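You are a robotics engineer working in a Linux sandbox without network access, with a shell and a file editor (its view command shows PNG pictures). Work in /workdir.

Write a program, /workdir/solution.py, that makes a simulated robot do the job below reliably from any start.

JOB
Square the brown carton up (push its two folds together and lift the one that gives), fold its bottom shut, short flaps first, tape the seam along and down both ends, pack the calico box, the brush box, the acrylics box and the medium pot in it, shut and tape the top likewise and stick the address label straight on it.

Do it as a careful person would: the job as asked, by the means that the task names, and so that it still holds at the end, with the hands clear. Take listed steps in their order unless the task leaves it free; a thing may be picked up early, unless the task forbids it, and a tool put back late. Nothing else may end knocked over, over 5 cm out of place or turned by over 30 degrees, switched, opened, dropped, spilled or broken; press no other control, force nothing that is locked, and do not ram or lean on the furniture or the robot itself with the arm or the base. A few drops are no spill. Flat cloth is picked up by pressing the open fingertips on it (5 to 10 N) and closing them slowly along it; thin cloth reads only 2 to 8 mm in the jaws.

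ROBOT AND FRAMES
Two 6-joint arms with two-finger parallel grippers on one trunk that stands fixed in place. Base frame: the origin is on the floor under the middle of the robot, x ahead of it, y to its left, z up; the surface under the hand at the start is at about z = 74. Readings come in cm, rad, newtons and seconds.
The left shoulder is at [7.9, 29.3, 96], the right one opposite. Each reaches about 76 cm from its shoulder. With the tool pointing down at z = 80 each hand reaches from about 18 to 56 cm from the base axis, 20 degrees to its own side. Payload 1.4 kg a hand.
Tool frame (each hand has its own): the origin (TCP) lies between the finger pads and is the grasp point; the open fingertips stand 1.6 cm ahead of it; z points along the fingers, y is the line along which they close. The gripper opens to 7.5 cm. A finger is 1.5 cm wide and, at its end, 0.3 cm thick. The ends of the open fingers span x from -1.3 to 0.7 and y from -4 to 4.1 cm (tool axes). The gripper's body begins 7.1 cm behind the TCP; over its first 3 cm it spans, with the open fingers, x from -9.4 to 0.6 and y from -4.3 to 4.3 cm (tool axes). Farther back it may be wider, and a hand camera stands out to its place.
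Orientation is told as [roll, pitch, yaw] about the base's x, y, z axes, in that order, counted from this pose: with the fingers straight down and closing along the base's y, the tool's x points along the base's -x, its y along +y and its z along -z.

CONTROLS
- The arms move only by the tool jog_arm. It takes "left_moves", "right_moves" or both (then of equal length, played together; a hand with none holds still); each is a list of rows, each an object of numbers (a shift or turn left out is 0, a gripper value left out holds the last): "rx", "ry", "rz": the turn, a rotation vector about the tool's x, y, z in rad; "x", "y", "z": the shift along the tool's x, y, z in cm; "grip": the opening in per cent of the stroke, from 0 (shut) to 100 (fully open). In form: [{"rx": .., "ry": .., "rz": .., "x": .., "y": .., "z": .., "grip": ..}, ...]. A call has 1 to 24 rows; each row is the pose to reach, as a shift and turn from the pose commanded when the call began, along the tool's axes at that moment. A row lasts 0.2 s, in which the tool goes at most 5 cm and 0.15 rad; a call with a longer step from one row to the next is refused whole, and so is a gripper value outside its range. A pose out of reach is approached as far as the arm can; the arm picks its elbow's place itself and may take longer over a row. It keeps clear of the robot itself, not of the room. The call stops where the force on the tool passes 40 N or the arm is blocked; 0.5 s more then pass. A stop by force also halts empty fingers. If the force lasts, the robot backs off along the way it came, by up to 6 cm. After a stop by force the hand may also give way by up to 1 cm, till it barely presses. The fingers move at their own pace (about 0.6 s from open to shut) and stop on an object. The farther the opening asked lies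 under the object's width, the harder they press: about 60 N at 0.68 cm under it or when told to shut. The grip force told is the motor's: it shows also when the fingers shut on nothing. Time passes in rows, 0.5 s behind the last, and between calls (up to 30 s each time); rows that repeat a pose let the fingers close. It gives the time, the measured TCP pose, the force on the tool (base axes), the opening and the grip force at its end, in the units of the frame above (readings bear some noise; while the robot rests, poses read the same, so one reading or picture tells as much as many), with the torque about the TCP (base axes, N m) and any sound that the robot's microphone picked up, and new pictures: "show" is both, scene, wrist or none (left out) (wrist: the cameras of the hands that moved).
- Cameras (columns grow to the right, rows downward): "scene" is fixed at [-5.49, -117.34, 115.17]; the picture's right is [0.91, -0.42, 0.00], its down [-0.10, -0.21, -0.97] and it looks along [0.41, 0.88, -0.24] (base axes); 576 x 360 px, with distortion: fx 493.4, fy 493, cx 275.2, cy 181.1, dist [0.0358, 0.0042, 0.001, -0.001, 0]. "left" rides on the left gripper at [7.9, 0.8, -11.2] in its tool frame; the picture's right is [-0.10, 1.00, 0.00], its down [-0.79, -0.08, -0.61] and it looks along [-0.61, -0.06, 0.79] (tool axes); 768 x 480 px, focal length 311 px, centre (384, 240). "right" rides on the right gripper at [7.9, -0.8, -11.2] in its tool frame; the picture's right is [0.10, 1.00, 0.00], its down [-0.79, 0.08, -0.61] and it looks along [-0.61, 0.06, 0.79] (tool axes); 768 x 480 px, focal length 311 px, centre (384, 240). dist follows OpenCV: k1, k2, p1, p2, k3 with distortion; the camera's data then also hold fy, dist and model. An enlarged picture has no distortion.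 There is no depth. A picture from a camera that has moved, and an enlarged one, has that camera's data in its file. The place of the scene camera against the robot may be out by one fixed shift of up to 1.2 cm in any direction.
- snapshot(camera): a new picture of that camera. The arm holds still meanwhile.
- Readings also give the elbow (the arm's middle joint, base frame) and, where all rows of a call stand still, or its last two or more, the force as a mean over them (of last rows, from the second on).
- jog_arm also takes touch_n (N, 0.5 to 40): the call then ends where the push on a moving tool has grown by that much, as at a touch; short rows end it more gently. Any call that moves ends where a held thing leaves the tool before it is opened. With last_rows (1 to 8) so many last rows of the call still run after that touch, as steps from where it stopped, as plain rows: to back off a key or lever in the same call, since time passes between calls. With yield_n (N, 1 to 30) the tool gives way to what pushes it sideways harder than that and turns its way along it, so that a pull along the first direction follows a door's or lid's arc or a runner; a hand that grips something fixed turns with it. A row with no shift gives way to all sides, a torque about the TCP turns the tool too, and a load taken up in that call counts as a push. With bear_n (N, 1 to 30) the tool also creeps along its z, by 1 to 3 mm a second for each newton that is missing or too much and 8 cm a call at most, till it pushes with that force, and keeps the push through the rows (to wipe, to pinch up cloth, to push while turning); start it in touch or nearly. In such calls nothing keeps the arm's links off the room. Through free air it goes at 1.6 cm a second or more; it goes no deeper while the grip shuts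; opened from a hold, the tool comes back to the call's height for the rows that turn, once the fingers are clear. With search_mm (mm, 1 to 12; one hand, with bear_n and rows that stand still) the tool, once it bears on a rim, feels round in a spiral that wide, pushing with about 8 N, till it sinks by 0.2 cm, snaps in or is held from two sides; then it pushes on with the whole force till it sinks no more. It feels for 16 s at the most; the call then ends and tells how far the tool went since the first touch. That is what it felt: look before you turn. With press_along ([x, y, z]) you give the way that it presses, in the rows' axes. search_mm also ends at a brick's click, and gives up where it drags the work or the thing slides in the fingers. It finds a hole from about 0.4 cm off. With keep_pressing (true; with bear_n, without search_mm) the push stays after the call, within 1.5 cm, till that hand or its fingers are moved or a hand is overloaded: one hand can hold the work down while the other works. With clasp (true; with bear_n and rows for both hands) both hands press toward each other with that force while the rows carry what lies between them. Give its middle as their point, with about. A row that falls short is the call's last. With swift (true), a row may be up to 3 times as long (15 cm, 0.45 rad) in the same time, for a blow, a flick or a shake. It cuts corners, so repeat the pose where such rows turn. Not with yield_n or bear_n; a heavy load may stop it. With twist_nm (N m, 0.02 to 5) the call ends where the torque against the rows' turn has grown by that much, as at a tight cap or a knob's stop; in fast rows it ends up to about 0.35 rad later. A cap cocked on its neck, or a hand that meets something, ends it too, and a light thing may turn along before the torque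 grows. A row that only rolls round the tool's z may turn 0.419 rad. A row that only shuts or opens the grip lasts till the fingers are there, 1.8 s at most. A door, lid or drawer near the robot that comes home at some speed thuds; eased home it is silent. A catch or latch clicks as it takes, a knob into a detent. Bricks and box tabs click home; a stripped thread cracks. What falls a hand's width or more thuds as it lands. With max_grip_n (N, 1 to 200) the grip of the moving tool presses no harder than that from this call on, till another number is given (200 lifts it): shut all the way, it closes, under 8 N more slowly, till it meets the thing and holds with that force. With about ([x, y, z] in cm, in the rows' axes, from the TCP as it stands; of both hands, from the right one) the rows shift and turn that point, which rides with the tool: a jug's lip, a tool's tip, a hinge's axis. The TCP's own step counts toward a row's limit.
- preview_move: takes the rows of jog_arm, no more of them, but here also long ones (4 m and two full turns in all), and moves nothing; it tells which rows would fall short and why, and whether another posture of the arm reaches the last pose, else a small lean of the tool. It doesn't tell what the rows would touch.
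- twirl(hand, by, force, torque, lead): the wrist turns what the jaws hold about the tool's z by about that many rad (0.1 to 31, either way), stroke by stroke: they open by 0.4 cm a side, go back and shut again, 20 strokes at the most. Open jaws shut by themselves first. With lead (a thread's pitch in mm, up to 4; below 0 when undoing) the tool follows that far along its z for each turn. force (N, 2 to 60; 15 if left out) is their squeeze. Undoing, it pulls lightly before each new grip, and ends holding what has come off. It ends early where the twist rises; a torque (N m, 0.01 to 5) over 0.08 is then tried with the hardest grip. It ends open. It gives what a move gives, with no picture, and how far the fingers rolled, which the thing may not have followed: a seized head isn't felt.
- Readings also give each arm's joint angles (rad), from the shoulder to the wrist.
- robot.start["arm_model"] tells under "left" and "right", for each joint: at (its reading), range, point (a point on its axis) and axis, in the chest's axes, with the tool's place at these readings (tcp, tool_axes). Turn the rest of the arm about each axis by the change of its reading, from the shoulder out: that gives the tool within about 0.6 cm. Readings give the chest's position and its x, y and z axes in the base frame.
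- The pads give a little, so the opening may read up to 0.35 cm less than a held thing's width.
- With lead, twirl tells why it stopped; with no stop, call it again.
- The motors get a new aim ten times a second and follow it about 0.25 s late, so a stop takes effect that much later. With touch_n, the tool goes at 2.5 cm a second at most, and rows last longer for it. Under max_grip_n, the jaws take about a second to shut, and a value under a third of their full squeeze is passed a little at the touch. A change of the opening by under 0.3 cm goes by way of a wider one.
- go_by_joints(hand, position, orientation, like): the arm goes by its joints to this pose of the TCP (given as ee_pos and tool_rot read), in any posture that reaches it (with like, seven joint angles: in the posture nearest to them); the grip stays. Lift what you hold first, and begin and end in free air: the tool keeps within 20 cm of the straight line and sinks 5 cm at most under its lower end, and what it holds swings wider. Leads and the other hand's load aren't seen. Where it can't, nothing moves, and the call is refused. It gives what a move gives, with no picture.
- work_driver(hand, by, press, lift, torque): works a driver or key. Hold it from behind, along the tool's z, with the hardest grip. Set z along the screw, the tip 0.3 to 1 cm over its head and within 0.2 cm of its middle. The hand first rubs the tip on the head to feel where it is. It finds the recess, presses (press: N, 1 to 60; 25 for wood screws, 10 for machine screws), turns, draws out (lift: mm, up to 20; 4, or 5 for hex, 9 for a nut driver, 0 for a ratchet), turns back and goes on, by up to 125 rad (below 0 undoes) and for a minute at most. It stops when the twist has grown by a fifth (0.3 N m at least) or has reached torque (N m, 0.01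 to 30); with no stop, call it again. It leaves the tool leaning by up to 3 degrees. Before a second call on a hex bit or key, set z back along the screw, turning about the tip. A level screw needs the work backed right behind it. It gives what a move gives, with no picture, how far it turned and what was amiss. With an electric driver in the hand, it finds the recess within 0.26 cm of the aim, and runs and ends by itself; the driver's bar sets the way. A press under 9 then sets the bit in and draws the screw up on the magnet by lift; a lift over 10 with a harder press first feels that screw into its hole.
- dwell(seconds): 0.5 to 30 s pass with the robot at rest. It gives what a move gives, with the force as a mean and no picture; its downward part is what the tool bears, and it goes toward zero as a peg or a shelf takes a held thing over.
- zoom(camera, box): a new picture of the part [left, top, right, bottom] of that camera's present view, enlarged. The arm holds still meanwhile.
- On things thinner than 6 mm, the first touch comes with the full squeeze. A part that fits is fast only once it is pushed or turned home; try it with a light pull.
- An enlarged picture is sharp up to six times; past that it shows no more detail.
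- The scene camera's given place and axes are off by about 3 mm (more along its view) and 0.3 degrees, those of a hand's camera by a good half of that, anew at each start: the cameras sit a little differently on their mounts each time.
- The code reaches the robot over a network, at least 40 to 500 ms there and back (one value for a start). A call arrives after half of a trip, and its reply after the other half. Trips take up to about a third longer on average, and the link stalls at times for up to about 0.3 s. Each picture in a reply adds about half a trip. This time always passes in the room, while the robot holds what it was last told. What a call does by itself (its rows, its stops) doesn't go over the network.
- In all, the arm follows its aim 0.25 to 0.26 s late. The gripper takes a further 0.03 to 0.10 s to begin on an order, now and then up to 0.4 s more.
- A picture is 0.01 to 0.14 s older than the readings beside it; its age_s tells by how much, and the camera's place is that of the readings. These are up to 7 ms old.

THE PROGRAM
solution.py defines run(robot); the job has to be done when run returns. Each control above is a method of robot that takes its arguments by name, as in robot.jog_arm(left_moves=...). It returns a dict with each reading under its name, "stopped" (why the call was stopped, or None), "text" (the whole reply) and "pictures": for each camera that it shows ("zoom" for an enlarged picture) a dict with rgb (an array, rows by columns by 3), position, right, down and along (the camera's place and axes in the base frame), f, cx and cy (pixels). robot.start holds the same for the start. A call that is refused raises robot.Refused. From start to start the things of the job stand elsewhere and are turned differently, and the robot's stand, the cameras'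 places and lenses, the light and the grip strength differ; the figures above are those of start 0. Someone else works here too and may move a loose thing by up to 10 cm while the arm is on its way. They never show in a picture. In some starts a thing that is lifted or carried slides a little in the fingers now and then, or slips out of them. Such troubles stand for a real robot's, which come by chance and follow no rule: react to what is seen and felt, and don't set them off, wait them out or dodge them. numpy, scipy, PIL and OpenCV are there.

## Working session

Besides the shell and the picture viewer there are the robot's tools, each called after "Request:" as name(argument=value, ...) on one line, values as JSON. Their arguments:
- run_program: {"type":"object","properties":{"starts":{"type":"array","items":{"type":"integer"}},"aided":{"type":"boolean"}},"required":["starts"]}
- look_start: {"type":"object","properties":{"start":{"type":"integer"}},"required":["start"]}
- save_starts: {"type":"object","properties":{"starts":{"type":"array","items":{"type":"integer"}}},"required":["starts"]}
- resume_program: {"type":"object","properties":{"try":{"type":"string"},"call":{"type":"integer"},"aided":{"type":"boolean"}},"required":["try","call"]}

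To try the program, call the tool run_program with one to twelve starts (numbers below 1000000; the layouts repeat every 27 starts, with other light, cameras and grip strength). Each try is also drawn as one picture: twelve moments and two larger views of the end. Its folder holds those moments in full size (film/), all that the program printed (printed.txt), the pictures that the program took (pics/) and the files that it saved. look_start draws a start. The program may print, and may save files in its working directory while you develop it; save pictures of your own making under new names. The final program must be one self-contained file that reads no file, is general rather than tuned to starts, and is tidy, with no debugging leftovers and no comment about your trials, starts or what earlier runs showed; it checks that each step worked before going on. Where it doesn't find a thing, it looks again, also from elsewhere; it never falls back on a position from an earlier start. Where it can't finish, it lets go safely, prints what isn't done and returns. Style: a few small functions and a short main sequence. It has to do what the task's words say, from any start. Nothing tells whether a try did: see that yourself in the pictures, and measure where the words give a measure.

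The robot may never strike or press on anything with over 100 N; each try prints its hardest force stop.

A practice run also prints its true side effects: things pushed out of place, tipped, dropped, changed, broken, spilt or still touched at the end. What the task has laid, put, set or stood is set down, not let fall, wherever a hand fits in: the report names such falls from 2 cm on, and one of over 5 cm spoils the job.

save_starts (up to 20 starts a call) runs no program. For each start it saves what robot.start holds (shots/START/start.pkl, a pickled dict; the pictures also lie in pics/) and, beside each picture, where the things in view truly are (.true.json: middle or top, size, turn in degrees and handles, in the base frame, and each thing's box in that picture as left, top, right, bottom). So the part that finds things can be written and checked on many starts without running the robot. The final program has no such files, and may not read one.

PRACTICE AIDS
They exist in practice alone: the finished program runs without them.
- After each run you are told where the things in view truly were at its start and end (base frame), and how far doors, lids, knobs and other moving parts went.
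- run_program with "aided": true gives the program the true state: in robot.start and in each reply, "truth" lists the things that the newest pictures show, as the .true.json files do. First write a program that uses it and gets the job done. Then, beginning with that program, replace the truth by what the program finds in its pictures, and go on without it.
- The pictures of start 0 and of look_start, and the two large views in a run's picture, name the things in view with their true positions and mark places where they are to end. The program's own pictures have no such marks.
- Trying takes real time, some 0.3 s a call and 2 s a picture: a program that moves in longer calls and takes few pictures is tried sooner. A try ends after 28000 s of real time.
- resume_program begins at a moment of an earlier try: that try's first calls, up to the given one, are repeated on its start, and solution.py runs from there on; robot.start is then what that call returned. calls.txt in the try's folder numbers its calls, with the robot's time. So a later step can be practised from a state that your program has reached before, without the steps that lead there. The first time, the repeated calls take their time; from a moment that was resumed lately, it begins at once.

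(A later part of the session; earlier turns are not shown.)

```bash
cd /workdir && cat src/d_see.py src/e_things.py
```

```text
# ---------------------------------------------------------------- finding shapes in pictures

TINTS = {'table': (-0.19, 0.18, 0.8), 'card': (0.15, -0.27, 0.7), 'tape': (0.36, -0.55, 0.6),
         'cream': (-0.04, -0.07, 1.15), 'red': (0.75, -0.1, 0.55), 'blue': (-0.52, 0.48, 0.4),
         'green': (-0.55, -0.3, 0.4), 'white': (-0.1, 0.12, 1.35), 'black': (-0.07, 0.09, 0.15),
         'grey': (0.01, -0.01, 0.15)}   # log red and blue over green, and log brightness, against the gripper


def tint(rgb):
    return np.log(rgb + 4.0) @ np.array([[1, 0, 1 / 3], [-1, -1, 1 / 3], [0, 1, 1 / 3]])


def likeness(view, rgb, names):
    """How likely it is that pixels of a view have one of the named colours."""
    weights = np.array([1, 1, 0.25]) / 0.07
    known = np.array(list(TINTS.values())) * weights
    odds = (tint(rgb) - tint(view.grey)) * weights @ known.T - (known ** 2).sum(1) / 2
    odds = np.exp(odds - odds.max(-1, keepdims=True))
    return odds @ np.isin(list(TINTS), names) / odds.sum(-1)


def chart(views, names, frame, size, scale):
    """For each cell of a plane: in how many views it has a named colour, and in how many it is seen."""
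    votes, seen = np.zeros((2, int(size[1] * scale), int(size[0] * scale)), np.float32)
    for view in views:
        flat, valid = view.flatten(frame, size, scale)
        votes[valid > 0] += likeness(view, flat[valid > 0], names)
        seen += valid > 0
    return votes, seen


def prism(outline, low, high):
    return np.array([[x, y, z] for z in (low, high) for x, y in outline], float)


def block(xs, ys, zs):
    return prism([(xs[0], ys[0]), (xs[1], ys[0]), (xs[1], ys[1]), (xs[0], ys[1])], *zs)


def drum(x, y, radius, zs):
    return prism([(x, y) + radius * toward(a, 0)[:2] for a in range(0, 360, 20)], *zs)


def spot(views, names, slices, middle, reach, bearings):
    """The x, y and bearing at which level slices (height, outlines) best match a colour."""
    scale, half = 2, int(max(np.abs(o[:, :2]).max() for _, outlines in slices for o in outlines) * 1.3) + 3
    corner, size = np.subtract(middle[:2], reach + half), [2 * (reach + half)] * 2
    charts = [chart(views, names, shift(*corner, TABLE + z), size, scale) for z, _ in slices]
    charts = [(votes - 0.4 * seen) / (seen + 0.5) for votes, seen in charts]
    found = []
    for bearing in bearings:
        score = 0
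        for evidence, (_, outlines) in zip(charts, slices):
            inside = np.zeros([2 * half * scale + 1] * 2, np.float32)
            for outline in outlines:
                cells = (apply(turn('z', bearing), outline)[:, :2] + half) * scale
                cv2.fillConvexPoly(inside, cv2.convexHull(cells.round().astype(np.int32)), 1)
            rim = cv2.dilate(inside, cv2.getStructuringElement(cv2.MORPH_ELLIPSE, (7, 7))) - inside
            score = score + cv2.matchTemplate(evidence, inside / inside.sum() - rim / rim.sum(), cv2.TM_CCORR)
        _, best, _, cell = cv2.minMaxLoc(score)
        found.append((best, *corner + half + np.array(cell) / scale, bearing))
    return max(found)[1:]


def first_hit(solids, eye, rays):
    """How far along each ray it meets the first of some prisms."""
    nearest = np.full(len(rays), np.inf)
    for solid in solids:
        low, high = np.split(solid, 2)
        up = high[:1] - low[:1]
        normals = unit(np.r_[np.cross(np.roll(low, -1, 0) - low, up), up, -up])
        slopes = rays @ normals.T + 1e-12
        meets = (((np.r_[low, high[:1], low[:1]] - eye) * normals).sum(1) - 0.02) / slopes
        enter, leave = np.where(slopes < 0, meets, 0).max(1), np.where(slopes > 0, meets, np.inf).min(1)
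        nearest = np.where(enter < leave, np.minimum(nearest, enter), nearest)
    return nearest


def edge_marks(solids, spacing):
    """Marks along the edges of prisms, as weights of their corners, and the like for the edges' directions."""
    corners, marks, along, first = np.concatenate(solids), [], [], 0
    pick = np.eye(len(corners))
    for n in (len(solid) // 2 for solid in solids):
        for i in range(n):
            for a, b in first + np.array([(i, (i + 1) % n), (n + i, n + (i + 1) % n), (i, n + i)][:2 + (n == 4)]):
                count = round(np.linalg.norm(corners[a] - corners[b]) / spacing)
                marks += [pick[a] + (pick[b] - pick[a]) * (k + 0.5) / count for k in range(count)]
                along += [pick[b] - pick[a]] * count
        first += 2 * n
    return np.array(marks), np.array(along)


def edges_near(view, names, solids, points, along, span):
    """Which edge marks a view sees, their normals, which lie on the outline, and edge strength across them."""
    eye, pixels = view.T[:3, 3], view.project(points)
    normals = unit(view.project(points + 0.01 * along) - pixels + 1e-9)[:, ::-1] * [1, -1]
    ahead, behind = (np.isfinite(first_hit(solids, eye, view.rays(pixels + s * normals))) for s in (1.5, -1.5))
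    normals[ahead] *= -1
    grid = (pixels[:, None] + normals[:, None] * np.arange(-span - 3, span + 4)[:, None]).astype(np.float32)
    rgb = cv2.remap(view.rgb, grid, None, cv2.INTER_LINEAR).astype(float)
    free = cv2.remap(view.free, grid, None, cv2.INTER_NEAREST) > 0
    seen = (first_hit(solids, eye, points - eye) > 1) & free[:, span] & free[:, span + 6]
    like, outline = likeness(view, rgb, names), ahead != behind
    step = np.linalg.norm(rgb[:, 4:-2] - rgb[:, 2:-4], axis=2) * free[:, 6:] * free[:, :-6]
    peak = cv2.dilate(step, np.ones((1, 5)))
    sides = like[:, :-6] * np.where(outline[:, None], 1 - 0.8 * like[:, 6:], 0.5 * like[:, 6:])
    return seen, normals, outline, sides * (step / (peak + 1e-6)) ** 4 * np.tanh((peak / 20) ** 2)


def fit(views, names, shape, guess, spread, blur=1.0):
    """The parameters at which a shape's edges lie on those in the views, and the share of its outline that does."""
    values = np.array(guess, float)
    marks, along = edge_marks(shape(values), 0.5 if len(shape(values)) < 3 else 1.0)
    for width in np.geomspace(blur, 0.2, 9):
        solids = shape(values)
        corners = np.concatenate(solids)
        points = marks @ corners
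        nudged = np.array([marks @ np.concatenate(shape(values + 0.01 * e)) for e in np.diag(spread)])
        normal, pull, support = np.eye(len(values)), (guess - values) / spread, []
        for view in views:
            scale = view.K[0, 0] / np.maximum(apply(inv(view.T), points)[:, 2:], 8)
            span = int(min(2.2 * width * np.median(scale), 40)) + 3
            seen, normals, outline, strength = edges_near(view, names, solids, points, along @ corners, span)
            offsets = np.arange(-span, span + 1) / scale
            odds = strength * np.exp(-offsets ** 2 / (2 * (width ** 2 + scale ** -2))) * seen[:, None]
            trust = odds.sum(1) / (odds.sum(1) + 0.4)
            miss = (odds * offsets).sum(1) / (odds.sum(1) + 1e-9)
            J = ((view.project(nudged) - view.project(points)) * normals).sum(2).T / scale / 0.01
            normal += J.T * trust @ J / (1.5 * width) ** 2
            pull += J.T * trust @ miss / (1.5 * width) ** 2
            support += list(trust[seen & outline] > 0.4)
        values += 1.3 * np.linalg.solve(normal, pull) * spread
    return values, sum(support) / (len(support) + 8)


# ---------------------------------------------------------------- the things of the job

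class Thing:
    """A rigid thing on the table: the prisms that show its colours, and its x, y and bearing."""
    weight, grip_force = 1.0, 30

    def __init__(self, name, colours, solids, symmetry=180, values=(45, -15, 0)):
        self.name, self.colours, self.solids, self.symmetry = name, colours, solids, symmetry
        self.size = np.r_[np.ptp(solids[0], axis=0)[:2], solids[0][:, 2].max()]
        self.values = np.array(values, float)

    @property
    def pose(self):
        return on_table(*self.values[:3])

    def shape(self, values):
        return [apply(on_table(*values), solid) for solid in self.solids]

    def bulk(self):
        return self.solids

    def foot(self):
        return np.concatenate([lattice(*np.linspace(s.min(0), s.max(0), 7).T[:2], [0]) for s in self.bulk()])

    def distance(self, points):
        local = apply(inv(self.pose), points)
        return min(np.maximum(s.min(0) - 9 * UP - local, local - s.max(0)).max(-1).min() for s in self.bulk())

    def grasp(self, bearing=0, along=0, lean=0, side=0):
        tips = shift(along, 0, max(self.size[2] - 2.7, 0.6))
        return tips @ turn('z', bearing) @ turn('x', side) @ turn('y', lean) @ DOWN @ shift(*-TIP)

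    def grasps(self, upright=False):
        """Tool poses in the thing's frame, each with how awkward it is."""
        slack = min(self.size[0] / 2 - 2.2, 5) * (not upright)
        options = itertools.product(range(0, 360, max(self.symmetry, 20)), {slack * k / 2 for k in range(-2, 3)},
                                    *([[0], [0]] if upright else [range(-30, 31, 10), (0, -12, 12)]))
        return [(abs(along) / 2.5 + abs(lean) / 15 + abs(side) / 5, self.grasp(bearing, along, lean, side))
                for bearing, along, lean, side in options]

    def find(self, views, reach):
        """Search so far round its last place; tells whether it is there."""
        levels = {z for solid in self.solids for z in solid[:, 2]}
        slices = [(z, [solid for solid in self.solids if z in solid[:, 2]]) for z in levels]
        bearings = self.values[2] + wrap(np.arange(0, self.symmetry, 6), self.symmetry)
        guess = np.array(spot(views, self.colours, slices, self.values, reach, bearings))
        return self.accept(*fit(views[-4:], self.colours, self.shape, guess, np.array([1, 1, 6]), 0.6))

    def accept(self, values, support):
        if support > 0.45:
            self.values = values
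        return support > 0.45


class Gun(Thing):
    ROLLER = np.array([14.15, -5.05, 2.75])
    weight, grip_force = 4.0, 200

    def __init__(self):
        super().__init__('tape gun', ['red'], [block((-15.35, -3.4), (-2.8, -0.6), (1.1, 4.7)),
                                              drum(3.7, 1.0, 3.6, (5.2, 5.4))], 360, (55, -45, 0))

    def bulk(self):
        return [self.solids[0], drum(3.7, 1.0, 5.3, (0, 5.8)), block((6, 15.4), (-6.3, -1), (0, 5.4))]

    def grasp(self, bearing=0, along=0, lean=0, side=0):
        return shift(along - 5.5, -1.7, 2.8) @ turn('y', -lean) @ turn('z', bearing) @ DOWN

    def grasps(self, upright=False):
        return [(abs(along) + abs(lean - 30) / 15, self.grasp(0, along, lean))
                for along in (-0.5, -2, -4) for lean in range(20, 51, 5)]


class Label(Thing):
    def __init__(self):
        super().__init__('address label', ['white'], [block((-4.5, 4.5), (-3, 3), (7.42, 7.52))])

    def bulk(self):
        return self.solids + [block((-2.1, 9.7), (-6, 6), (0, 7.5))]


FAR, LEFT, NEAR, RIGHT = range(4)


class Carton(Thing):
    """The carton: x, y and bearing of its middle, the angle of its walls and those of its eight flaps.

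    Its x runs along its length, away from the left arm. Lying, its first four flaps face the robot."""

    def __init__(self):
        self.name, self.colours, self.stance = 'carton', ['card', 'tape'], 'lying'
        self.values = np.r_[45.0, -20.0, -90.0, 2.0, np.zeros(8)]

    def body(self, values):
        """The frame in the middle of the walls, with its z toward the first four flaps."""
        height = {'lying': 0.35 + 7.5 * np.sin(np.radians(values[3])), 'bottom up': 12.4, 'upright': 5.15}
        return on_table(*values[:3]) @ shift(z=height[self.stance]) @ turn('x', 90 * (self.stance == 'lying'))

    @property
    def mouth(self):
        return self.pose @ shift(z=self.rim)

    @property
    def rim(self):
        """The height of the long flaps' upper hinges."""
        return self.body(self.values)[2, 3] - TABLE + 4.8

    def turn_to(self, stance, place):
        if stance == 'lying':
            self.values[3:] = np.r_[180 - self.values[3], np.zeros(4), np.full(4, 90)]
        self.stance, self.values[:3] = stance, place

    def shape(self, values):
        across, solids = 7.5 * toward(values[3], 0), []
        for side, middle in enumerate(([11, 0, 0], across, [-11, 0, 0], -across)):
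            half, rim, bearing = (11, 4.8, 90 * side) if side % 2 else (7.5, 4.45, values[3] + 90 * side - 90)
            wall = self.body(values) @ shift(*middle) @ turn('z', bearing)
            solids.append(apply(wall, block((0, 0.35), (-half, half), (-rim, rim))))
            for end in (0, 1):
                hinge = wall @ turn('x', 180 * end) @ shift(z=rim) @ turn('y', -values[4 + 4 * end + side])
                solids.append(apply(hinge, block((0, 0.35), (0.3 - half, half - 0.3), (0, 7.5))))
        return solids

    def bulk(self):
        length, width = np.abs(7.5 * toward(self.values[3], 0)[:2]) + (11.35, 0.35)
        if self.stance == 'lying':
            return [block((-length, length), (-12.3, 12.3), (0, 2 * width))]
        flaps = 7.5 * np.cos(np.radians(self.values[4:8])).max()
        return [block((-length, length), (-width, width), (0, self.rim + max(flaps, 0.35)))]

    def find(self, views, reach, walls=0.1, flaps=0.1):
        """Search round its last place, with walls and flaps so many degrees in doubt."""
        spread = np.r_[1.5, 1.5, 6, min(walls, 10), np.full(4, flaps), np.full(4, flaps if self.stance == 'bottom up' else 0.1)]
        bearings, fits = self.values[2] + np.arange(-3, 3.1, 0.4) * min(reach, 15), []
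        for angle in np.unique(np.clip(self.values[3] + 15 * np.arange(-(walls // 15), walls // 15 + 1), 2, 120)):
            form = np.r_[0, 0, 0, angle, self.values[4:]]
            corners = np.concatenate(self.shape(form)) - TABLE * UP
            top = corners[:, 2].max() if self.stance == 'lying' else self.rim
            slices = [(z, [corners[np.abs(corners[:, 2] - z) < 1.6]]) for z in (0.3, top)]
            guess = np.r_[spot(views, self.colours, slices, self.values, reach, bearings), form[3:]]
            fits.append(fit(views[-4:], self.colours, self.shape, guess, spread, 1.5))
        return self.accept(*max(fits, key=lambda found: found[1]))


def goods():
    return [Thing('calico box', ['cream', 'white'], [block((-8.5, 8.5), (-2, 2), (3.5, 3.6))]),
            Thing('brush box', ['red'], [block((-8.25, 8.25), (-1.5, 1.5), (0, 2))]),
            Thing('acrylics box', ['blue'], [block((-5, 5), (-2.6, 2.6), (0, 3.4))]),
            Thing('medium pot', ['green'], [drum(0, 0, 2.2, (0, 3.8))], 6)]
```

```bash
cd /workdir && cat src/b_calib.py src/c_survey.py src/f_bench.py
```

```text
# ---------------------------------------------------------------- pictures and calibration

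class View:
    """A picture with the place of its camera."""

    def __init__(self, picture, arm=None):
        self.rgb, self.arm = picture['rgb'], arm
        self.K = np.array([[picture['f'], 0, picture['cx'] - 0.5],
                           [0, picture.get('fy', picture['f']), picture['cy'] - 0.5], [0, 0, 1]])
        self.free = np.full(self.rgb.shape[:2], 255, np.uint8)
        if arm is None:
            self.T = pose(picture['position'], np.array([picture['right'], picture['down'], picture['along']]).T)
            if 'dist' in picture:
                self.rgb = cv2.undistort(self.rgb, self.K, np.array(picture['dist'], float))
        else:
            self.motors, self.grey = arm.joints - arm.offset, arm.grey
            self.T = arm.pose @ arm.camera
            self.mask_gripper(arm)

    def mask_gripper(self, arm):
        half = arm.width / 2
        finger = np.array([[x, half + y, z] for xs, ys, z in (((-1.5, 0.9), (-0.3, 0.7), 2.0),
                                                            ((-9.4, 1.0), (-0.3, 2.2), -6.5))
                           for x in xs for y in ys])
        body = [[x, y, z] for x in (-9.4, 1.0) for y in (-max(half + 2.2, 4.4), max(half + 2.2, 4.4))
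                for z in (-6.6, -12)]
        for part in (finger, finger * [1, -1, 1], body):
            hull = cv2.convexHull(self.project(apply(arm.pose, part)).astype(np.int32))
            cv2.fillConvexPoly(self.free, hull, 0)

    def project(self, points):
        p = apply(inv(self.T), points) @ self.K.T
        return p[..., :2] / np.maximum(p[..., 2:], 0.5)

    def rays(self, pixels):
        pixels = np.asarray(pixels, float)
        ones = np.ones(pixels.shape[:-1] + (1,))
        return np.concatenate([pixels, ones], -1) @ np.linalg.inv(self.K).T @ self.T[:3, :3].T

    def on_level(self, pixels, z):
        rays = self.rays(pixels)
        return self.T[:3, 3] + rays * (z - self.T[2, 3]) / np.minimum(rays[..., 2:], -1e-3)

    def flatten(self, frame, size, scale):
        """The picture as it lies in a frame's xy plane (columns x, rows y), and where it is valid."""
        H = self.K @ (inv(self.T) @ frame)[:3, [0, 1, 3]] / [scale, scale, 1]
        shape = int(size[0] * scale), int(size[1] * scale)
        flat = cv2.warpPerspective(self.rgb, H, shape, flags=cv2.WARP_INVERSE_MAP | cv2.INTER_LINEAR)
        valid = cv2.warpPerspective(self.free, H, shape, flags=cv2.WARP_INVERSE_MAP | cv2.INTER_NEAREST)
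        rows, columns = np.ogrid[:shape[1], :shape[0]]
        valid[H[2, 0] * columns + H[2, 1] * rows + H[2, 2] < 1] = 0
        return flat, valid


def landmarks(view):
    """SIFT features of a picture, found in its view from above."""
    frame, scale = shift(10, -70, TABLE + 1.5), 8.0
    flat, valid = view.flatten(frame, (80, 115), scale)
    keys, codes = cv2.SIFT_create(1200, contrastThreshold=0.015).detectAndCompute(
        flat[:, :, 1], cv2.erode(valid, np.ones((9, 9))))
    keep = [i for i, key in enumerate(keys) if key.size < 13]
    places = apply(frame, np.reshape([(*keys[i].pt, 0) for i in keep], (-1, 3)) / scale)
    return dict(places=places, pixels=view.project(places), codes=codes[keep] if keep else np.zeros((0, 128)),
                angles=np.array([keys[i].angle for i in keep]))


def match(a, b, K):
    """Index pairs of the features that two pictures share."""
    none = np.zeros((0, 2), int)
    if min(len(a['codes']), len(b['codes'])) < 15:
        return none
    d = (a['codes'] ** 2).sum(1)[:, None] + (b['codes'] ** 2).sum(1) - 2 * a['codes'] @ b['codes'].T
    d[np.abs(wrap(a['angles'][:, None] - b['angles'])) > 30] = 1e9
    for axis in (0, 1):
        d[np.abs(a['places'][:, axis, None] - b['places'][:, axis]) > 14] = 1e9
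    i, j = np.arange(len(d)), d.argmin(1)
    good = (d[i, j] < 0.6 * np.partition(d, 1, axis=1)[:, 1]) & (d[i, j] < 260 ** 2) & (d.argmin(0)[j] == i)
    i, j = i[good], j[good]
    if len(i) < 12:
        return none
    fits = cv2.findEssentialMat(a['pixels'][i], b['pixels'][j], K, cv2.RANSAC, 0.999, 1.0)[1]
    return none if fits is None or np.count_nonzero(fits) < 10 else np.c_[i, j][fits.ravel() > 0]


def tracks(views):
    """Features seen in three pictures or more: rough places, and (picture, feature, pixel) sightings."""
    marks = [landmarks(view) for view in views]
    first = np.cumsum([0] + [len(m['pixels']) for m in marks])
    links = np.concatenate([match(marks[a], marks[b], views[a].K) + first[[a, b]]
                            for a, b in itertools.combinations(range(len(views)), 2)])
    graph = sparse.coo_matrix((np.ones(len(links)), links.T), shape=(first[-1],) * 2)
    label = connected_components(graph, directed=False)[1]
    owner = np.repeat(np.arange(len(views)), np.diff(first))
    pixels, places = (np.concatenate([m[key] for m in marks]) for key in ('pixels', 'places'))
    groups = [np.flatnonzero(label == k) for k in np.flatnonzero(np.bincount(label) >= 3)]
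    groups = [g for g in groups if len(set(owner[g])) == len(g)]
    if len(groups) < 30:
        raise Unfinished('the cameras show too little to calibrate the arms')
    seen = np.concatenate(groups)
    feature = np.repeat(np.arange(len(groups)), [len(g) for g in groups])
    return np.array([places[g].mean(0) for g in groups]), owner[seen], feature, pixels[seen]


def error_prior(views):
    """Inverse covariance of each picture's six joint errors and three shifts.

    One arm's pictures share their zero errors, and these leave the fingertips within millimetres."""
    zero = np.diag(np.r_[np.radians([0.6, 0.5, 0.6, 2.3, 2.3, 2.5]), 0.17, 0.17, 0.2] ** 2)
    scatter = np.diag(np.r_[np.radians([0.17, 0.17, 0.17, 0.3, 0.3, 0.45]), 0.05, 0.05, 0.05] ** 2)
    covariance = np.kron(np.eye(len(views)), scatter)
    for arm in {view.arm for view in views}:
        T, points, axes = arm.chain(np.array([0.1, 0.5, 1.58, 1.08, 1.65, 0.4]))
        tie = np.eye(9)
        tie[6:, :6] = -np.cross(axes, T[:3, 3] - points).T
        own = [float(view.arm is arm) for view in views]
        covariance += np.kron(np.outer(own, own), tie @ zero @ tie.T)
    return np.linalg.inv(covariance)


def calibrate(views):
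    """Bundle adjustment for the arms' zero errors; it also corrects the pictures' places."""
    X, picture, feature, pixels = tracks(views)
    K, prior, errors = views[0].K, error_prior(views), np.zeros((len(views), 9))
    for step in range(30):
        chains = [v.arm.chain(v.motors + e[:6]) for v, e in zip(views, errors)]
        for view, chain, error in zip(views, chains, errors):
            view.T = shift(*error[6:]) @ chain[0] @ view.arm.camera
        T = np.array([v.T for v in views])[picture]
        points, axes = (np.array([c[k] for c in chains])[picture] for k in (1, 2))
        p = np.einsum('nji,nj->ni', T[:, :3, :3], X[feature] - T[:, :3, 3])
        miss = p[:, :2] / p[:, 2:] * K[0, 0] + K[:2, 2] - pixels
        weight = 1.5 / np.sqrt(1 + (miss ** 2).sum(1) / max(0.7, 40 * 0.75 ** step) ** 2)
        lens = np.concatenate([np.broadcast_to(np.eye(2), (len(p), 2, 2)), -p[:, :2, None] / p[:, 2:, None]], 2)
        JX = lens * (K[0, 0] * weight / p[:, 2])[:, None, None] @ T[:, :3, :3].transpose(0, 2, 1)
        Jq = np.concatenate([-JX @ np.cross(axes, X[feature][:, None] - points).transpose(0, 2, 1), -JX], 2)
        change, moved = schur_step(Jq, JX, miss * weight[:, None], picture, feature, prior, errors)
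        errors, X = errors + change, X + np.clip(moved, -4, 4)
    for arm in {view.arm for view in views}:
        mean = np.mean([e for v, e in zip(views, errors) if v.arm is arm], axis=0)
        arm.offset, arm.drift, arm.goal = mean[:6], mean[6:], arm.goal + mean[:6]


def schur_step(Jq, JX, miss, picture, feature, prior, errors):
    """One Gauss-Newton step for the pictures' errors and the features' places."""
    (n, k), m = errors.shape, feature.max() + 1
    U, V, W = np.zeros((n, k, n, k)), np.tile(np.eye(3) * 1e-3, (m, 1, 1)), np.zeros((m, n, k, 3))
    gq, gX = np.zeros((n, k)), np.zeros((m, 3))
    np.add.at(U, (picture, slice(None), picture), Jq.transpose(0, 2, 1) @ Jq)
    np.add.at(V, feature, JX.transpose(0, 2, 1) @ JX)
    np.add.at(W, (feature, picture), Jq.transpose(0, 2, 1) @ JX)
    np.add.at(gq, picture, np.einsum('nij,ni->nj', Jq, miss))
    np.add.at(gX, feature, np.einsum('nij,ni->nj', JX, miss))
    W, V = W.reshape(m, k * n, 3), np.linalg.inv(V)
    WV = W @ V
    S = U.reshape(k * n, k * n) + prior - np.tensordot(WV, W, ([0, 2], [0, 2]))
    change = -np.linalg.solve(S, gq.ravel() + prior @ errors.ravel() - np.einsum('mij,mj->i', WV, gX))
    return change.reshape(n, k), -np.einsum('mij,mj->mi', V, gX + change @ W)


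SURVEY = {'left': [[0.21, -0.39, 2.58, 0.19, 1.08, 0.49], [-0.14, -0.49, 2.1, 1.19, 0.86, 0.14],
                   [0.91, -0.3, 1.88, 1.25, 2.25, 0.07], [1.14, -0.61, 2.64, 0.71, 2.29, -0.9],
                   [0.48, 0.34, 1.12, 1.43, 1.8, -1.06]],
          'right': [[0.4, 0.45, 1.16, 1.39, 1.44, 0.19], [0.94, -0.56, 2.48, 0.68, 2.34, 0.11],
                    [-0.09, -1.0, 2.5, 1.01, 1.18, -1.67], [-0.35, -0.1, 2.27, 1.23, 0.59, -1.22],
                    [-0.27, 0.26, 1.86, 1.34, 1.0, -0.25]]}
OVERVIEW = {'left': [[40, 22, TABLE], [45, 4, TABLE]], 'right': [[50, -24, TABLE], [60, -52, TABLE]]}


def survey(rig):
    """Look at the table from several postures and calibrate the arms on these pictures."""
    views = [View(rig.robot.start['pictures'][hand], rig.arms[hand]) for hand in HANDS]
    postures = [SURVEY[hand] + [rig.arms[hand].vantage(point, 42) for point in OVERVIEW[hand]] for hand in HANDS]
    for left, right in zip(*postures):
        rig.swing(left, right, hold=4)
        views += [rig.look(hand) for hand in HANDS]
    calibrate(views)
    return views


# ---------------------------------------------------------------- the bench: looking, finding room and carrying

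class Bench:
    """The things on the table, and where there is room between them."""
    CORNER = np.array([0, -90, TABLE])

    def __init__(self, rig):
        views = survey(rig)
        self.rig, self.carton, self.gun, self.label, self.goods = rig, Carton(), Gun(), Label(), goods()
        self.things = [self.carton, self.gun, self.label] + self.goods
        for thing in [thing for thing in self.things if not thing.find(views, 50)]:
            self.locate(thing)
        votes, seen = chart(views, ['table'], shift(*self.CORNER), (100, 150), 1)
        self.bare = np.uint8(votes > 0.3 * seen + 0.2)
        for thing in self.things:
            cells = (apply(thing.pose, thing.foot()) - self.CORNER)[:, :2]
            cv2.fillConvexPoly(self.bare, cv2.convexHull(cells.round().astype(np.int32)), 1)
        self.bare = cv2.erode(cv2.dilate(cv2.medianBlur(self.bare, 3), np.ones((13, 13))), np.ones((15, 15)))

    def travel(self, left=None, right=None, jaws=(None, None)):
        """Take the hands over all things to poses or postures, and set their jaws on the way."""
        top = max(solid[:, 2].max() for thing in self.things for solid in thing.bulk())
        grips = {hand: np.repeat([arm.width, width], 2)
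                 for (hand, arm), width in zip(self.rig.arms.items(), jaws) if width is not None}
        return self.rig.swing(left, right, over=top + 2.5, grips=grips, hold=3)

    def visit(self, arm, end, width=7.5):
        """Take one hand somewhere, and the other out of its way."""
        ends = {other.hand: PARK[other.hand] for other in self.rig.free_arms()}
        return self.travel(**{**ends, arm.hand: end}, jaws=[width if hand == arm.hand else None for hand in HANDS])

    def locate(self, thing, **doubt):
        """Look at a thing; where it is not seen, look again from elsewhere."""
        target = thing.pose[:3, 3] + UP * thing.bulk()[0][:, 2].max() * 0.7
        arms, views = sorted(self.rig.free_arms(), key=lambda arm: np.linalg.norm(arm.base - target)), []
        for arm, distance, slope, reach in ((arms[0], 36, 60, 10), (arms[-1], 42, 50, 20), (arms[0], 46, 40, 50)):
            self.visit(arm, arm.vantage(target, distance, slope))
            views.append(self.rig.look(arm.hand))
            if thing.find(views, reach, **doubt):
                return thing.pose
        raise Unfinished(f'the {thing.name} is not to be found')

    def clearance(self, points, ignored):
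        return min(thing.distance(points) for thing in self.others(ignored))

    def others(self, thing):
        return [other for other in self.things if other is not thing]

    def places(self, thing, wish, turns, others, margin=1.5):
        """Places on the bare table that keep clear of others, the nearest to the wished one first."""
        steps = np.arange(-30, 31, 1.5)
        changes, foot = lattice(steps, steps, turns), thing.foot()
        for values in wish + changes[np.argsort(np.linalg.norm(changes * [1, 1, 0.15], axis=1))]:
            points = apply(on_table(*values), foot)
            columns, rows = np.clip((points - self.CORNER)[:, :2].round(), 0, [99, 149]).astype(int).T
            if self.bare[rows, columns].all() and all(other.distance(points) > margin for other in others):
                yield values

    def holds(self, thing, T, arms, upright=False):
        """The arms and grasps that can take a thing at a pose, best first, each with how awkward it is."""
        options = []
        for arm, (cost, grasp) in itertools.product(arms, thing.grasps(upright)):
            if reaches(arm, T @ grasp):
                room = self.clearance(apply(T @ grasp, np.r_[hull(thing.size[1] + 1.6), hull(7.5) - 9 * UP]), thing)
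                cost += 4 * max(0.8 - room, 0) + 0.2 * abs(arm.ik(T @ grasp)[0][5])
                options.append((cost, arm, grasp))
        return sorted(options, key=lambda option: option[0])

    def plan(self, thing, places):
        """An arm and a grasp that take a thing to one of the first places."""
        options = self.holds(thing, thing.pose, self.rig.free_arms())
        options = [option for option in options if option[0] < options[0][0] + 2.5][:30]
        for place in itertools.islice(places, 400):
            for _, arm, grasp in options:
                T = on_table(*place) @ grasp
                if reaches(arm, T) and self.clearance(apply(T, hull(thing.size[1] + 1.6)), thing) > 1:
                    return arm, grasp, place
        raise Unfinished(f'the {thing.name} cannot be moved to a free place')


def reaches(arm, T):
    farther = shift(*toward(heading(T[:3, 3] - arm.base), 0) + 4 * UP)
    return arm.ik(T)[1] > 0.05 and arm.ik(farther @ T)[1] > -0.03


def has(arm, thing):
    return abs(arm.width - thing.size[1] + 0.1) < 0.6


def take(bench, thing, arm, grasp):
    """Grip a thing after a last look at it; tells whether the hand has it."""
    rig, hand, expected = bench.rig, arm.hand, thing.pose
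    bench.visit(arm, expected @ grasp @ shift(z=-9))
    if not thing.find([rig.look(hand)], 4) or np.any(np.greater(gap(expected, thing.pose), (2, 12))):
        return False
    rig.move(**{hand: thing.pose @ grasp @ shift(z=-4)}, grips={hand: thing.size[1] + 1.6}, hold=2)
    rig.settle(hand, tries=2)
    rig.move(**{hand: thing.pose @ grasp}, speed=7)
    rig.grip(thing.grip_force, **{hand: 0})
    arm.weight, arm.weight_at = thing.weight, apply(inv(grasp), thing.solids[-1].mean(0))
    return has(arm, thing)


def lift_off(arm, height):
    """The way that eases a hand's push and raises it."""
    return [(shift(z=z) @ arm.fk(arm.goal), FREE) for z in (0, height)]


def let_go(rig, arm, width):
    arm.weight, arm.tip = 0.0, TIP
    rig.move(**{arm.hand: arm.fk(arm.goal)}, grips={arm.hand: [0, 0, width, width]}, hold=4)
    rig.move(**{arm.hand: lift_off(arm, 5)}, hold=0)


def carry(bench, thing, places):
    """Carry a thing, as low as the others allow, to the first of some places that a hand can serve."""
    rig = bench.rig
    for _ in range(5):
        arm, grasp, place = bench.plan(thing, places())
        T, load = on_table(*place) @ grasp, np.r_[apply(inv(grasp), thing.foot()), hull(thing.size[1])]
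        if take(bench, thing, arm, grasp):
            for lift in (3, 4.8, 9.5, 20):
                over = apply(grasp, hull(0))[:, 2].min() + lift
                if all(bench.clearance(apply(arm.fk(q), load), thing) > 0.9 for q in arm.route(T, over)[5:-5]):
                    break
            rig.swing(**{arm.hand: shift(z=1.5) @ T}, over=over)
        if arm.weight and has(arm, thing):
            rig.move(**{arm.hand: shift(z=-0.2) @ T}, speed=5)
            let_go(rig, arm, thing.size[1] + 2)
            thing.values = place
            return
        let_go(rig, arm, 7.5)
        bench.locate(thing)
    raise Unfinished(f'the {thing.name} could not be carried')
```

```bash
cd /workdir && cat src/g_square.py src/h_close.py
```

```text
# ---------------------------------------------------------------- squaring the carton up

def space(xs, ys, values=(0, 0, 0)):
    return Thing('space', [], [block(xs, ys, (0, 9))], values=values)


def make_room(bench):
    """Choose where the carton is to be squared and where it is to stand, and move the goods out of the way."""
    fixtures = [bench.label, bench.gun]
    flat = next(bench.places(space((-25, 19), (-7, 14)), (47.5, -23.5, -78), range(-48, 1, 6), fixtures), None)
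    stand = next(bench.places(space((-6, 16), (-7, 12)), (44.3, -15, -42), [0], [bench.label]), None)
    if flat is None or stand is None:
        raise Unfinished('there is no room to work')
    kept = [space((-22.5, 19), (-12.3, 12.3), values) for values in (flat, bench.carton.values[:3])]
    kept.append(space((-13, 17), (-12.3, 12.3), stand))
    for thing in bench.goods:
        if min(room.distance(apply(thing.pose, thing.foot())) for room in kept) < 0.3:
            wish = np.r_[thing.values[:2] + 8 * unit(bench.rig.left.base[:2] - thing.values[:2]), thing.values[2]]
            carry(bench, thing, lambda: bench.places(thing, wish, range(-90, 91, 15), kept + bench.others(thing)))
    return flat, stand


def at_fold(arm, C, point, squeeze=0.0, lift=0.0, tilt=0.0):
    """Shut fingertips beside a point of the lying carton, and their push."""
    along = [tilt + 0.18 - 0.1 * arm.side, 0.25, -1]
    T = C @ shift(0.3 * arm.side) @ hand_at(point, along, [0, -1, 0])
    return arm.within_reach(T, 0.15), C[:3, :3] @ [-arm.side * squeeze, 0, lift]


def at_folds(rig, *stages):
    """Both hands' ways through stages of (carton's pose, distance from its fold, height, squeeze, lift)."""
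    return [[at_fold(arm, C, [arm.side * (18.5 + off), -1, z], *push) for C, off, z, *push in stages]
            for arm in rig.arms.values()]


def span(rig):
    return np.linalg.norm(apply(rig.left.pose, TIP) - apply(rig.right.pose, TIP))


def touch_folds(bench):
    """Take the flat carton between the fingertips; tells whether it is between them."""
    rig, C = bench.rig, bench.carton.pose
    bench.travel(*(way[0][0] for way in at_folds(rig, (C, 1.8, 2.5))), jaws=(0, 0))
    rig.move(*at_folds(rig, (C, 1.8, 0.3), (C, 1.6, 0.3, 0, -4), (C, 0, 0.3, 3, -4), (C, 0, 0.3, 9, -4)), speed=7)
    return span(rig) > 36.3


def slide_flat(bench, place):
    """Slide the flat carton between the fingertips to a place."""
    rig, C, goal = bench.rig, bench.carton.pose, on_table(*place)
    if touch_folds(bench):
        rig.move(*at_folds(rig, *((blend(C, goal, s), 0, 0.5, 8) for s in np.linspace(0, 1, 5))), speed=8)
        bench.carton.values[:3], C = place, goal
    rig.move(*at_folds(rig, (C, 0, 0.5), (C, 1, 1), (C, 1.5, 3)))


def right_fold(angle, y):
    """Where the right fold is, from the middle of the lower wall, when the walls stand at an angle."""
    return np.array([11, y, 0.3]) + 15 * toward(0, -angle)


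def push_folds(bench, peak):
    """Push the two folds together, and lift the right one as it gives."""
    rig, B = bench.rig, bench.carton.pose @ shift(-7.5)

    def follow(*steps):
        stop, push = [], []
        for angle, force in steps:
            fold = right_fold(angle, -1)
            stop.append(at_fold(rig.left, B, [-11, -1, 0.3], 0.6 * force, -12, max(angle - 45, 0) / 120))
            squeeze, _, down = force * unit(fold - [-11, -1, 0.3])
            push.append(at_fold(rig.right, B, fold - 0.55 * UP, squeeze, -down))
        return rig.move(stop, push, speed=8)
    if touch_folds(bench):
        follow((2, 9), (2, 18))
        follow((6, peak), (20, peak - 5), (30, 16), (45, 11)); say('45','l','r')
        if span(rig) < 36.3:
            follow((60, 8), (75, 6), (90, 5), (75, 4), (60, 3), (40, 0))
        else:
            follow((20, 8), (2, 6), (2, 0))
    rig.move([at_fold(rig.left, B, [-11 - z / 2, -1, 0.3 + z]) for z in (0, 4)],
             [at_fold(rig.right, B, [x, -1, 9]) for x in (25, 27)])
    bench.carton.values[:4] = *apply(B, [5.8, 0, 0])[:2], heading(B[:3, 0]), 40


def set_walls(bench, seconds):
    """Pin the carton down by a flap and hold its walls far past square, so that they spring back to square."""
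    rig, carton = bench.rig, bench.carton
    angle = carton.values[3]
    B = carton.pose @ shift(-7.5 * np.cos(np.radians(angle)))

    def pin(y, z, press=0):
        return B @ hand_at([-1.5, y, z], [0.55, 0.7, -0.8], [-1, 0, 0]), -press * UP

    def wall(a, off=0.5):
        return at_fold(rig.right, B, right_fold(a, -3) - 2.5 * toward(0, -max(a, 90)) + [off, 0, 0], tilt=-a / 300)
    bench.travel(pin(-14.5, 2)[0], wall(angle, 2.5)[0], jaws=(0, 0))
    rig.move([pin(-10, 1.8), pin(-10, 0.8), pin(-10, 0.8, 12)], speed=8)
    rig.move(right=[wall(a) for a in np.linspace(angle, 139, 11)], speed=10); say('over','l','r')
    rig.robot.dwell(seconds=seconds)
    rig.move(right=[wall(a) for a in np.linspace(130, 80, 5)] + [wall(80, 2)], speed=12)
    rig.move([pin(-10, 0.8), pin(-10.5, 2.5), pin(-14.5, 3)], speed=8)
    carton.values[:4] = *B[:2, 3], carton.values[2], 90


def square_up(bench, place):
    carton = bench.carton
    for attempt in range(9):
        C, angle = bench.locate(carton, walls=45 * (carton.values[3] > 12) + 1), carton.values[3]
        if angle > 86:
            return
        if angle > 20:
            set_walls(bench, 6)
        elif np.any(np.greater(gap(C, on_table(*place)), (3, 8))):
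            slide_flat(bench, place)
        else:
            push_folds(bench, min(26 + attempt, 32))
    raise Unfinished('the carton did not come square')


def clasp(axis, roll, off=0.0, force=0.0):
    """Both hands' stages for holding the carton by its ends: two left fingers turn it on one right finger."""
    left = axis @ shift(-11.35 - off) @ turn('x', roll) @ turn('y', 120) @ shift(*-TIP)
    right = axis @ hand_at([11.35, 0, 0], [-0.42, 0.75, -0.5], [0, -0.5, -0.75], TIP + [0, 4.05, 0])
    return (left, force * axis[:3, 0]), (right, -force * axis[:3, 0])


def quarter_turn(bench, place, stance):
    """Lift the carton, turn its upper side away from the robot and set it down at a place."""
    rig, carton = bench.rig, bench.carton
    pivot = 1.5 * UP * (stance == 'upright')
    start = pose(apply(carton.body(carton.values), pivot), carton.pose[:3, :3])
    bench.travel(*(T for T, _ in clasp(start, 45, 3)), jaws=(5.5, 1))
    rig.settle(*HANDS, tries=1)
    rig.move(*in_step(clasp(start, 45), clasp(start, 45, 0, 6)), speed=4, grips=dict(right=[1, 7.5, 7.5])); say('clasp','l','r')
    carton.turn_to(stance, place)
    end = pose(apply(carton.body(carton.values), pivot), carton.pose[:3, :3])
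    high = [shift(z=TABLE + 16.5 - axis[2, 3]) @ axis for axis in (start, end)]
    rig.move(*in_step(*(clasp(blend(*high, s), 45 - 90 * s, 0, 6) for s in np.linspace(0, 1, 10)),
                      clasp(end, -45, 0, 6)), speed=8); say('down','l','r')
    rig.move(*in_step(clasp(end, -45), clasp(end, -45, 3)), speed=6, grips=dict(right=[7.5, 7.5, 1]))


def in_step(*pairs):
    return map(list, zip(*pairs))


def turn_carton(bench, place, *stances):
    for stance in stances:
        quarter_turn(bench, place, stance)
        bench.locate(bench.carton, walls=3, flaps=4)


# ---------------------------------------------------------------- folding and taping

def on_flap(side, angle, up, along=0.0, out=0.35):
    """A point by a flap, from the middle of the carton's mouth."""
    hinge = shift(7.5) if side % 2 else shift(11, 0, -0.4)
    return apply(turn('z', 90 * side) @ hinge @ turn('y', -angle), [out, along, up])


def edge_at(point, bearing, dip, back=0.0):
    """The fingers' straight edge on a point, so far back from their tips."""
    return hand_at(point, toward(bearing, dip), -UP, EDGE - back * UP)


def astride(side, angle, x, up, bearing, dip, out=0.17):
    """The jaws on both faces of a long flap."""
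    sign = 2 - side
    return shift(y=7.5 * sign) @ turn('x', sign * angle) @ edge_at([x, sign * out, up], bearing, dip)


def pressing(K, side, angle, along, out=0.5, force=None):
    """The right fingertips, nearly upright, on a flap, and their push against its spring."""
    T = hand_at(on_flap(side, angle, 5.5, along, out), toward(70, 82), [-1, -0.5, 0], EDGE)
    return K @ T, against(K, side, angle, force) * (out < 1)


def against(K, side, angle, force=None):
    return (force or np.interp(angle, [0, 20, 90], [0, 4, 5.5])) * K[:3, :3] @ toward(90 * side + 180, angle)


def fold_short_flaps(bench):
    """Fold both short flaps and hold them, with the left jaws astride the right long flap."""
    rig, K = bench.rig, bench.carton.mouth

    def near(angle):
        point = on_flap(NEAR, angle, np.interp(angle, [50, 90], [5.5, 4.5]), 7, 0.6)
        return K @ edge_at(point, 5, 30), against(K, NEAR, angle)
    bench.travel(near(-25)[0], pressing(K, FAR, -25, -3)[0], jaws=(7.5, 0))
    rig.settle(*HANDS, tries=1)
    rig.move(*in_step(*((near(a), pressing(K, FAR, min(a, 70), -3)) for a in range(-5, 96, 10))), speed=6); say('short','l','r')
    steps = [(50, -3, 1), (30, -3, 2), (30, 3.5, 2), (32, 3.5, 1)] + [(a, 3.5) for a in range(47, 98, 10)]
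    rig.move(right=[pressing(K, FAR, *step) for step in steps], speed=8); say('far','l','r')


def fold_right_flap(bench):
    """Roll the right long flap over the short ones with the left jaws, and hold it shut with the right hand."""
    rig, K = bench.rig, bench.carton.mouth

    def roll(angle, press=0, bearing=22):
        return K @ astride(RIGHT, angle, -6.5, np.interp(angle, [30, 70], [-0.2, 1.2]), bearing, 30, -0.43), -press * UP
    rig.move([roll(0, 5, 8), roll(0, 4)], speed=5, grips=dict(left=[7.5, 1.7])); say('shut','l')
    for a0 in (20,40,55,70): rig.move([roll(a, 4) for a in range(a0-10, a0+1, 5)], speed=7); say(f'roll{a0}','l')
    shot('roll',K[:3,3])
    rig.move(right=[pressing(K, FAR, 90, 3.5, out) for out in (1, 7.5)]
             + [pressing(K, RIGHT, 55, 5.5, out) for out in (4, 1, 0.5)], speed=10); say('took','r'); shot('took',K[:3,3])
    rig.move([roll(60), roll(50), K @ astride(RIGHT, 50, -8, 3, 12, 30), K @ astride(RIGHT, 50, -14, 5, 10, 30)],
             grips=dict(left=[1.7, 2.5, 2.5, 2.5]), speed=8); say('off','r')
    rig.move(right=[pressing(K, RIGHT, a, 5.5, force=a / 8) for a in (65, 75, 85, 90)], speed=6); say('first','r')
    bench.carton.values[4:8] = 90, 0, 90, 90


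def fold_left_flap(bench):
    """Crease the left long flap in a pinch, then lay the left fingers across both long flaps."""
    rig, K = bench.rig, bench.carton.mouth

    def pinch(angle, x=-7.5):
        return K @ astride(LEFT, angle, x, 4.5, 0, 20)

    def bar(angle, press=0, above=0):
        bearing = np.interp(angle, [35, 80], [-50, -72])
        return K @ edge_at(on_flap(LEFT, angle, 7.5) + above * UP, bearing, 8, 2.4), -press * UP
    bench.travel(pinch(0, -14.5), jaws=(5, None))
    rig.move(pinch(0), speed=10)
    rig.grip(25, left=0); say(f'pinch {rig.left.width}','l')
    rig.move([pinch(a) for a in range(5, 76, 5)], speed=8, hold=9); say('75','l','r'); shot('75',K[:3,3])
    rig.move([pinch(a) for a in range(70, 34, -5)], speed=8, grips=dict(left=[0.8, 1.5, 4]))
    rig.move([pinch(35, -14), shift(z=6) @ K @ astride(LEFT, 10, -14, 5, -20, 15), bar(33, 0, 3), bar(33, 0, 1)],
             grips=dict(left=[4, 4, 1])); say('pre')
    rig.move([bar(45)] + [bar(a, 5 + 3 * (a > 70)) for a in range(50, 91, 10)], speed=6); say('90','l','r')
    rig.move(right=lift_off(rig.right, 4)); say('held','l')
    bench.carton.values[4:8] = 90


def fold_shut(bench):
    fold_short_flaps(bench)
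    for step in (fold_right_flap, fold_left_flap):
        step(bench)
        bench.locate(bench.carton, walls=2, flaps=8)


def ready_gun(bench):
    """Lay the tape gun so that the right hand can take it the way that it tapes; gives that grasp."""
    gun, arm = bench.gun, bench.rig.right
    grasp, kept = gun.grasp(180, 0, 20), [space((-12, 21), (-20, 8), bench.carton.values[:3])] + bench.others(gun)
    if arm.ik(gun.pose @ grasp)[1] < -0.03:
        carry(bench, gun, lambda: (place for place in bench.places(gun, (58, -50, 48), range(-12, 25, 6), kept)
                                   if reaches(arm, on_table(*place) @ grasp)))
    return grasp


def take_gun(bench):
    """Take the tape gun for taping; gives the hand's pose on it."""
    for _ in range(4):
        grasp = ready_gun(bench)
        if take(bench, bench.gun, bench.rig.right, grasp):
            bench.gun.find([bench.rig.look('right')], 2)
            return inv(bench.gun.pose) @ bench.rig.right.pose
        let_go(bench.rig, bench.rig.right, 7.5)
        bench.locate(bench.gun)
    raise Unfinished('the tape gun could not be taken')


def run_tape(bench, grasp):
    """Roll the tape up the far end, along the seam and down the near end, and cut it there."""
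    rig, K = bench.rig, bench.carton.mouth @ shift(z=0.35)
    arm, bar, brace = rig.right, rig.left.fk(rig.left.goal), K @ edge_at([3.5, 3.5, 0], -50, 40)
    arm.tip = apply(inv(grasp), Gun.ROLLER); G['held']=inv(grasp)

    def roller(x, z, tilt, push_x=0.0, push_z=0.0):
        T = K @ shift(x, 0, z) @ turn('x', 90) @ turn('z', tilt - 90) @ shift(*-Gun.ROLLER) @ grasp
        return T, K[:3, :3] @ [push_x, 0, push_z]

    def roll(*steps, held=None, speed=3, **options):
        """Take the roller through steps while the left hand pushes back; gives the roller's x and z."""
        way = [roller(*step) for step in steps]
        left = None if held is None else [(held, rig.left.push * UP - [0.6, 0.6, 0] * push) for _, push in way]
        rig.move(left, way, speed=speed, **options); say(_v(steps[-1]),'r')
        return apply(inv(K) @ arm.pose, arm.tip)[::2]
    rig.move(right=lift_off(arm, 6), speed=10)
    clear = arm.posture(shift(z=15) @ arm.fk(arm.goal)) * [1, 1, 1, 1, 1, 0] - [0.2, 0, 0, 0, 0, 0]
    rig.swing(right=clear, hold=0)
    rig.swing(right=roller(24, 4, 10)[0], hold=0)
    roll((17, -5, 10), (14.5, -5, 10), speed=10)
    rig.settle('right')
    wall = roll((12.6, -5, 5), (12.6, -5, 5, -5), (12.6, -1.2, 5, -5), held=bar)[0]
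    roll((wall, -1, 5), (wall, 2.3, 8), (wall - 2.6, 2.3, 12), held=bar)
    rig.settle('right', within=0.1, tries=2)
    top = roll((wall - 2.6, 1.2, 12), (wall - 2.6, 1.2, 12, 0, -7))[1]; shot('corner',K[:3,3],18)
    roll((5.5, top, 18, 0, -7))
    rig.move(lift_off(rig.left, 2) + [K @ edge_at([x, 7, 2], -50, dip) for x, dip in ((0, 20), (3.5, 40))]); say('aside')
    top = roll((-8, top, 43, -0.5, -7), speed=5)[1]
    rig.move([shift(z=2) @ brace, brace, (brace, -13 * UP)], speed=8); say('brace','l')
    for x in np.arange(-9.5, -15, -0.8):
        at, height = roll((x, top, 47, -0.5, -6), hold=0)
        if height < top - 0.7:
            break
    wall = at - 0.3
    roll((wall - 0.7, top - 1.5, 50), (wall - 0.7, top - 2.8, 50), hold=2)
    roll((wall, top - 2.8, 50, 6), (wall, top - 6.2, 50, 6), held=brace); shot('down',K[:3,3],18)
    roll((wall, -5, 50, 2), (wall - 0.4, -5, 30, 2), (wall - 2.4, -5, 30), held=brace, speed=4)
    rig.move(lift_off(rig.left, 5), [roller(wall - 3, z, 30) for z in (-3, 6)], speed=10)
    rig.swing(PARK['left'], over=K[2, 3] - TABLE + 2)
    roll((16, 6, 25), (24, 4, 10), speed=18)
    rig.swing(right=clear, hold=0)


def tape_seam(bench):
    rig, gun, grasp = bench.rig, bench.gun, take_gun(bench)
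    run_tape(bench, grasp)
    rig.swing(right=shift(z=2) @ gun.pose @ grasp, over=21)
    rig.move(right=gun.pose @ grasp, speed=4); say('laid','r')
    let_go(rig, rig.right, 5); G['held']=None
    bench.locate(bench.carton, walls=2, flaps=4)
```

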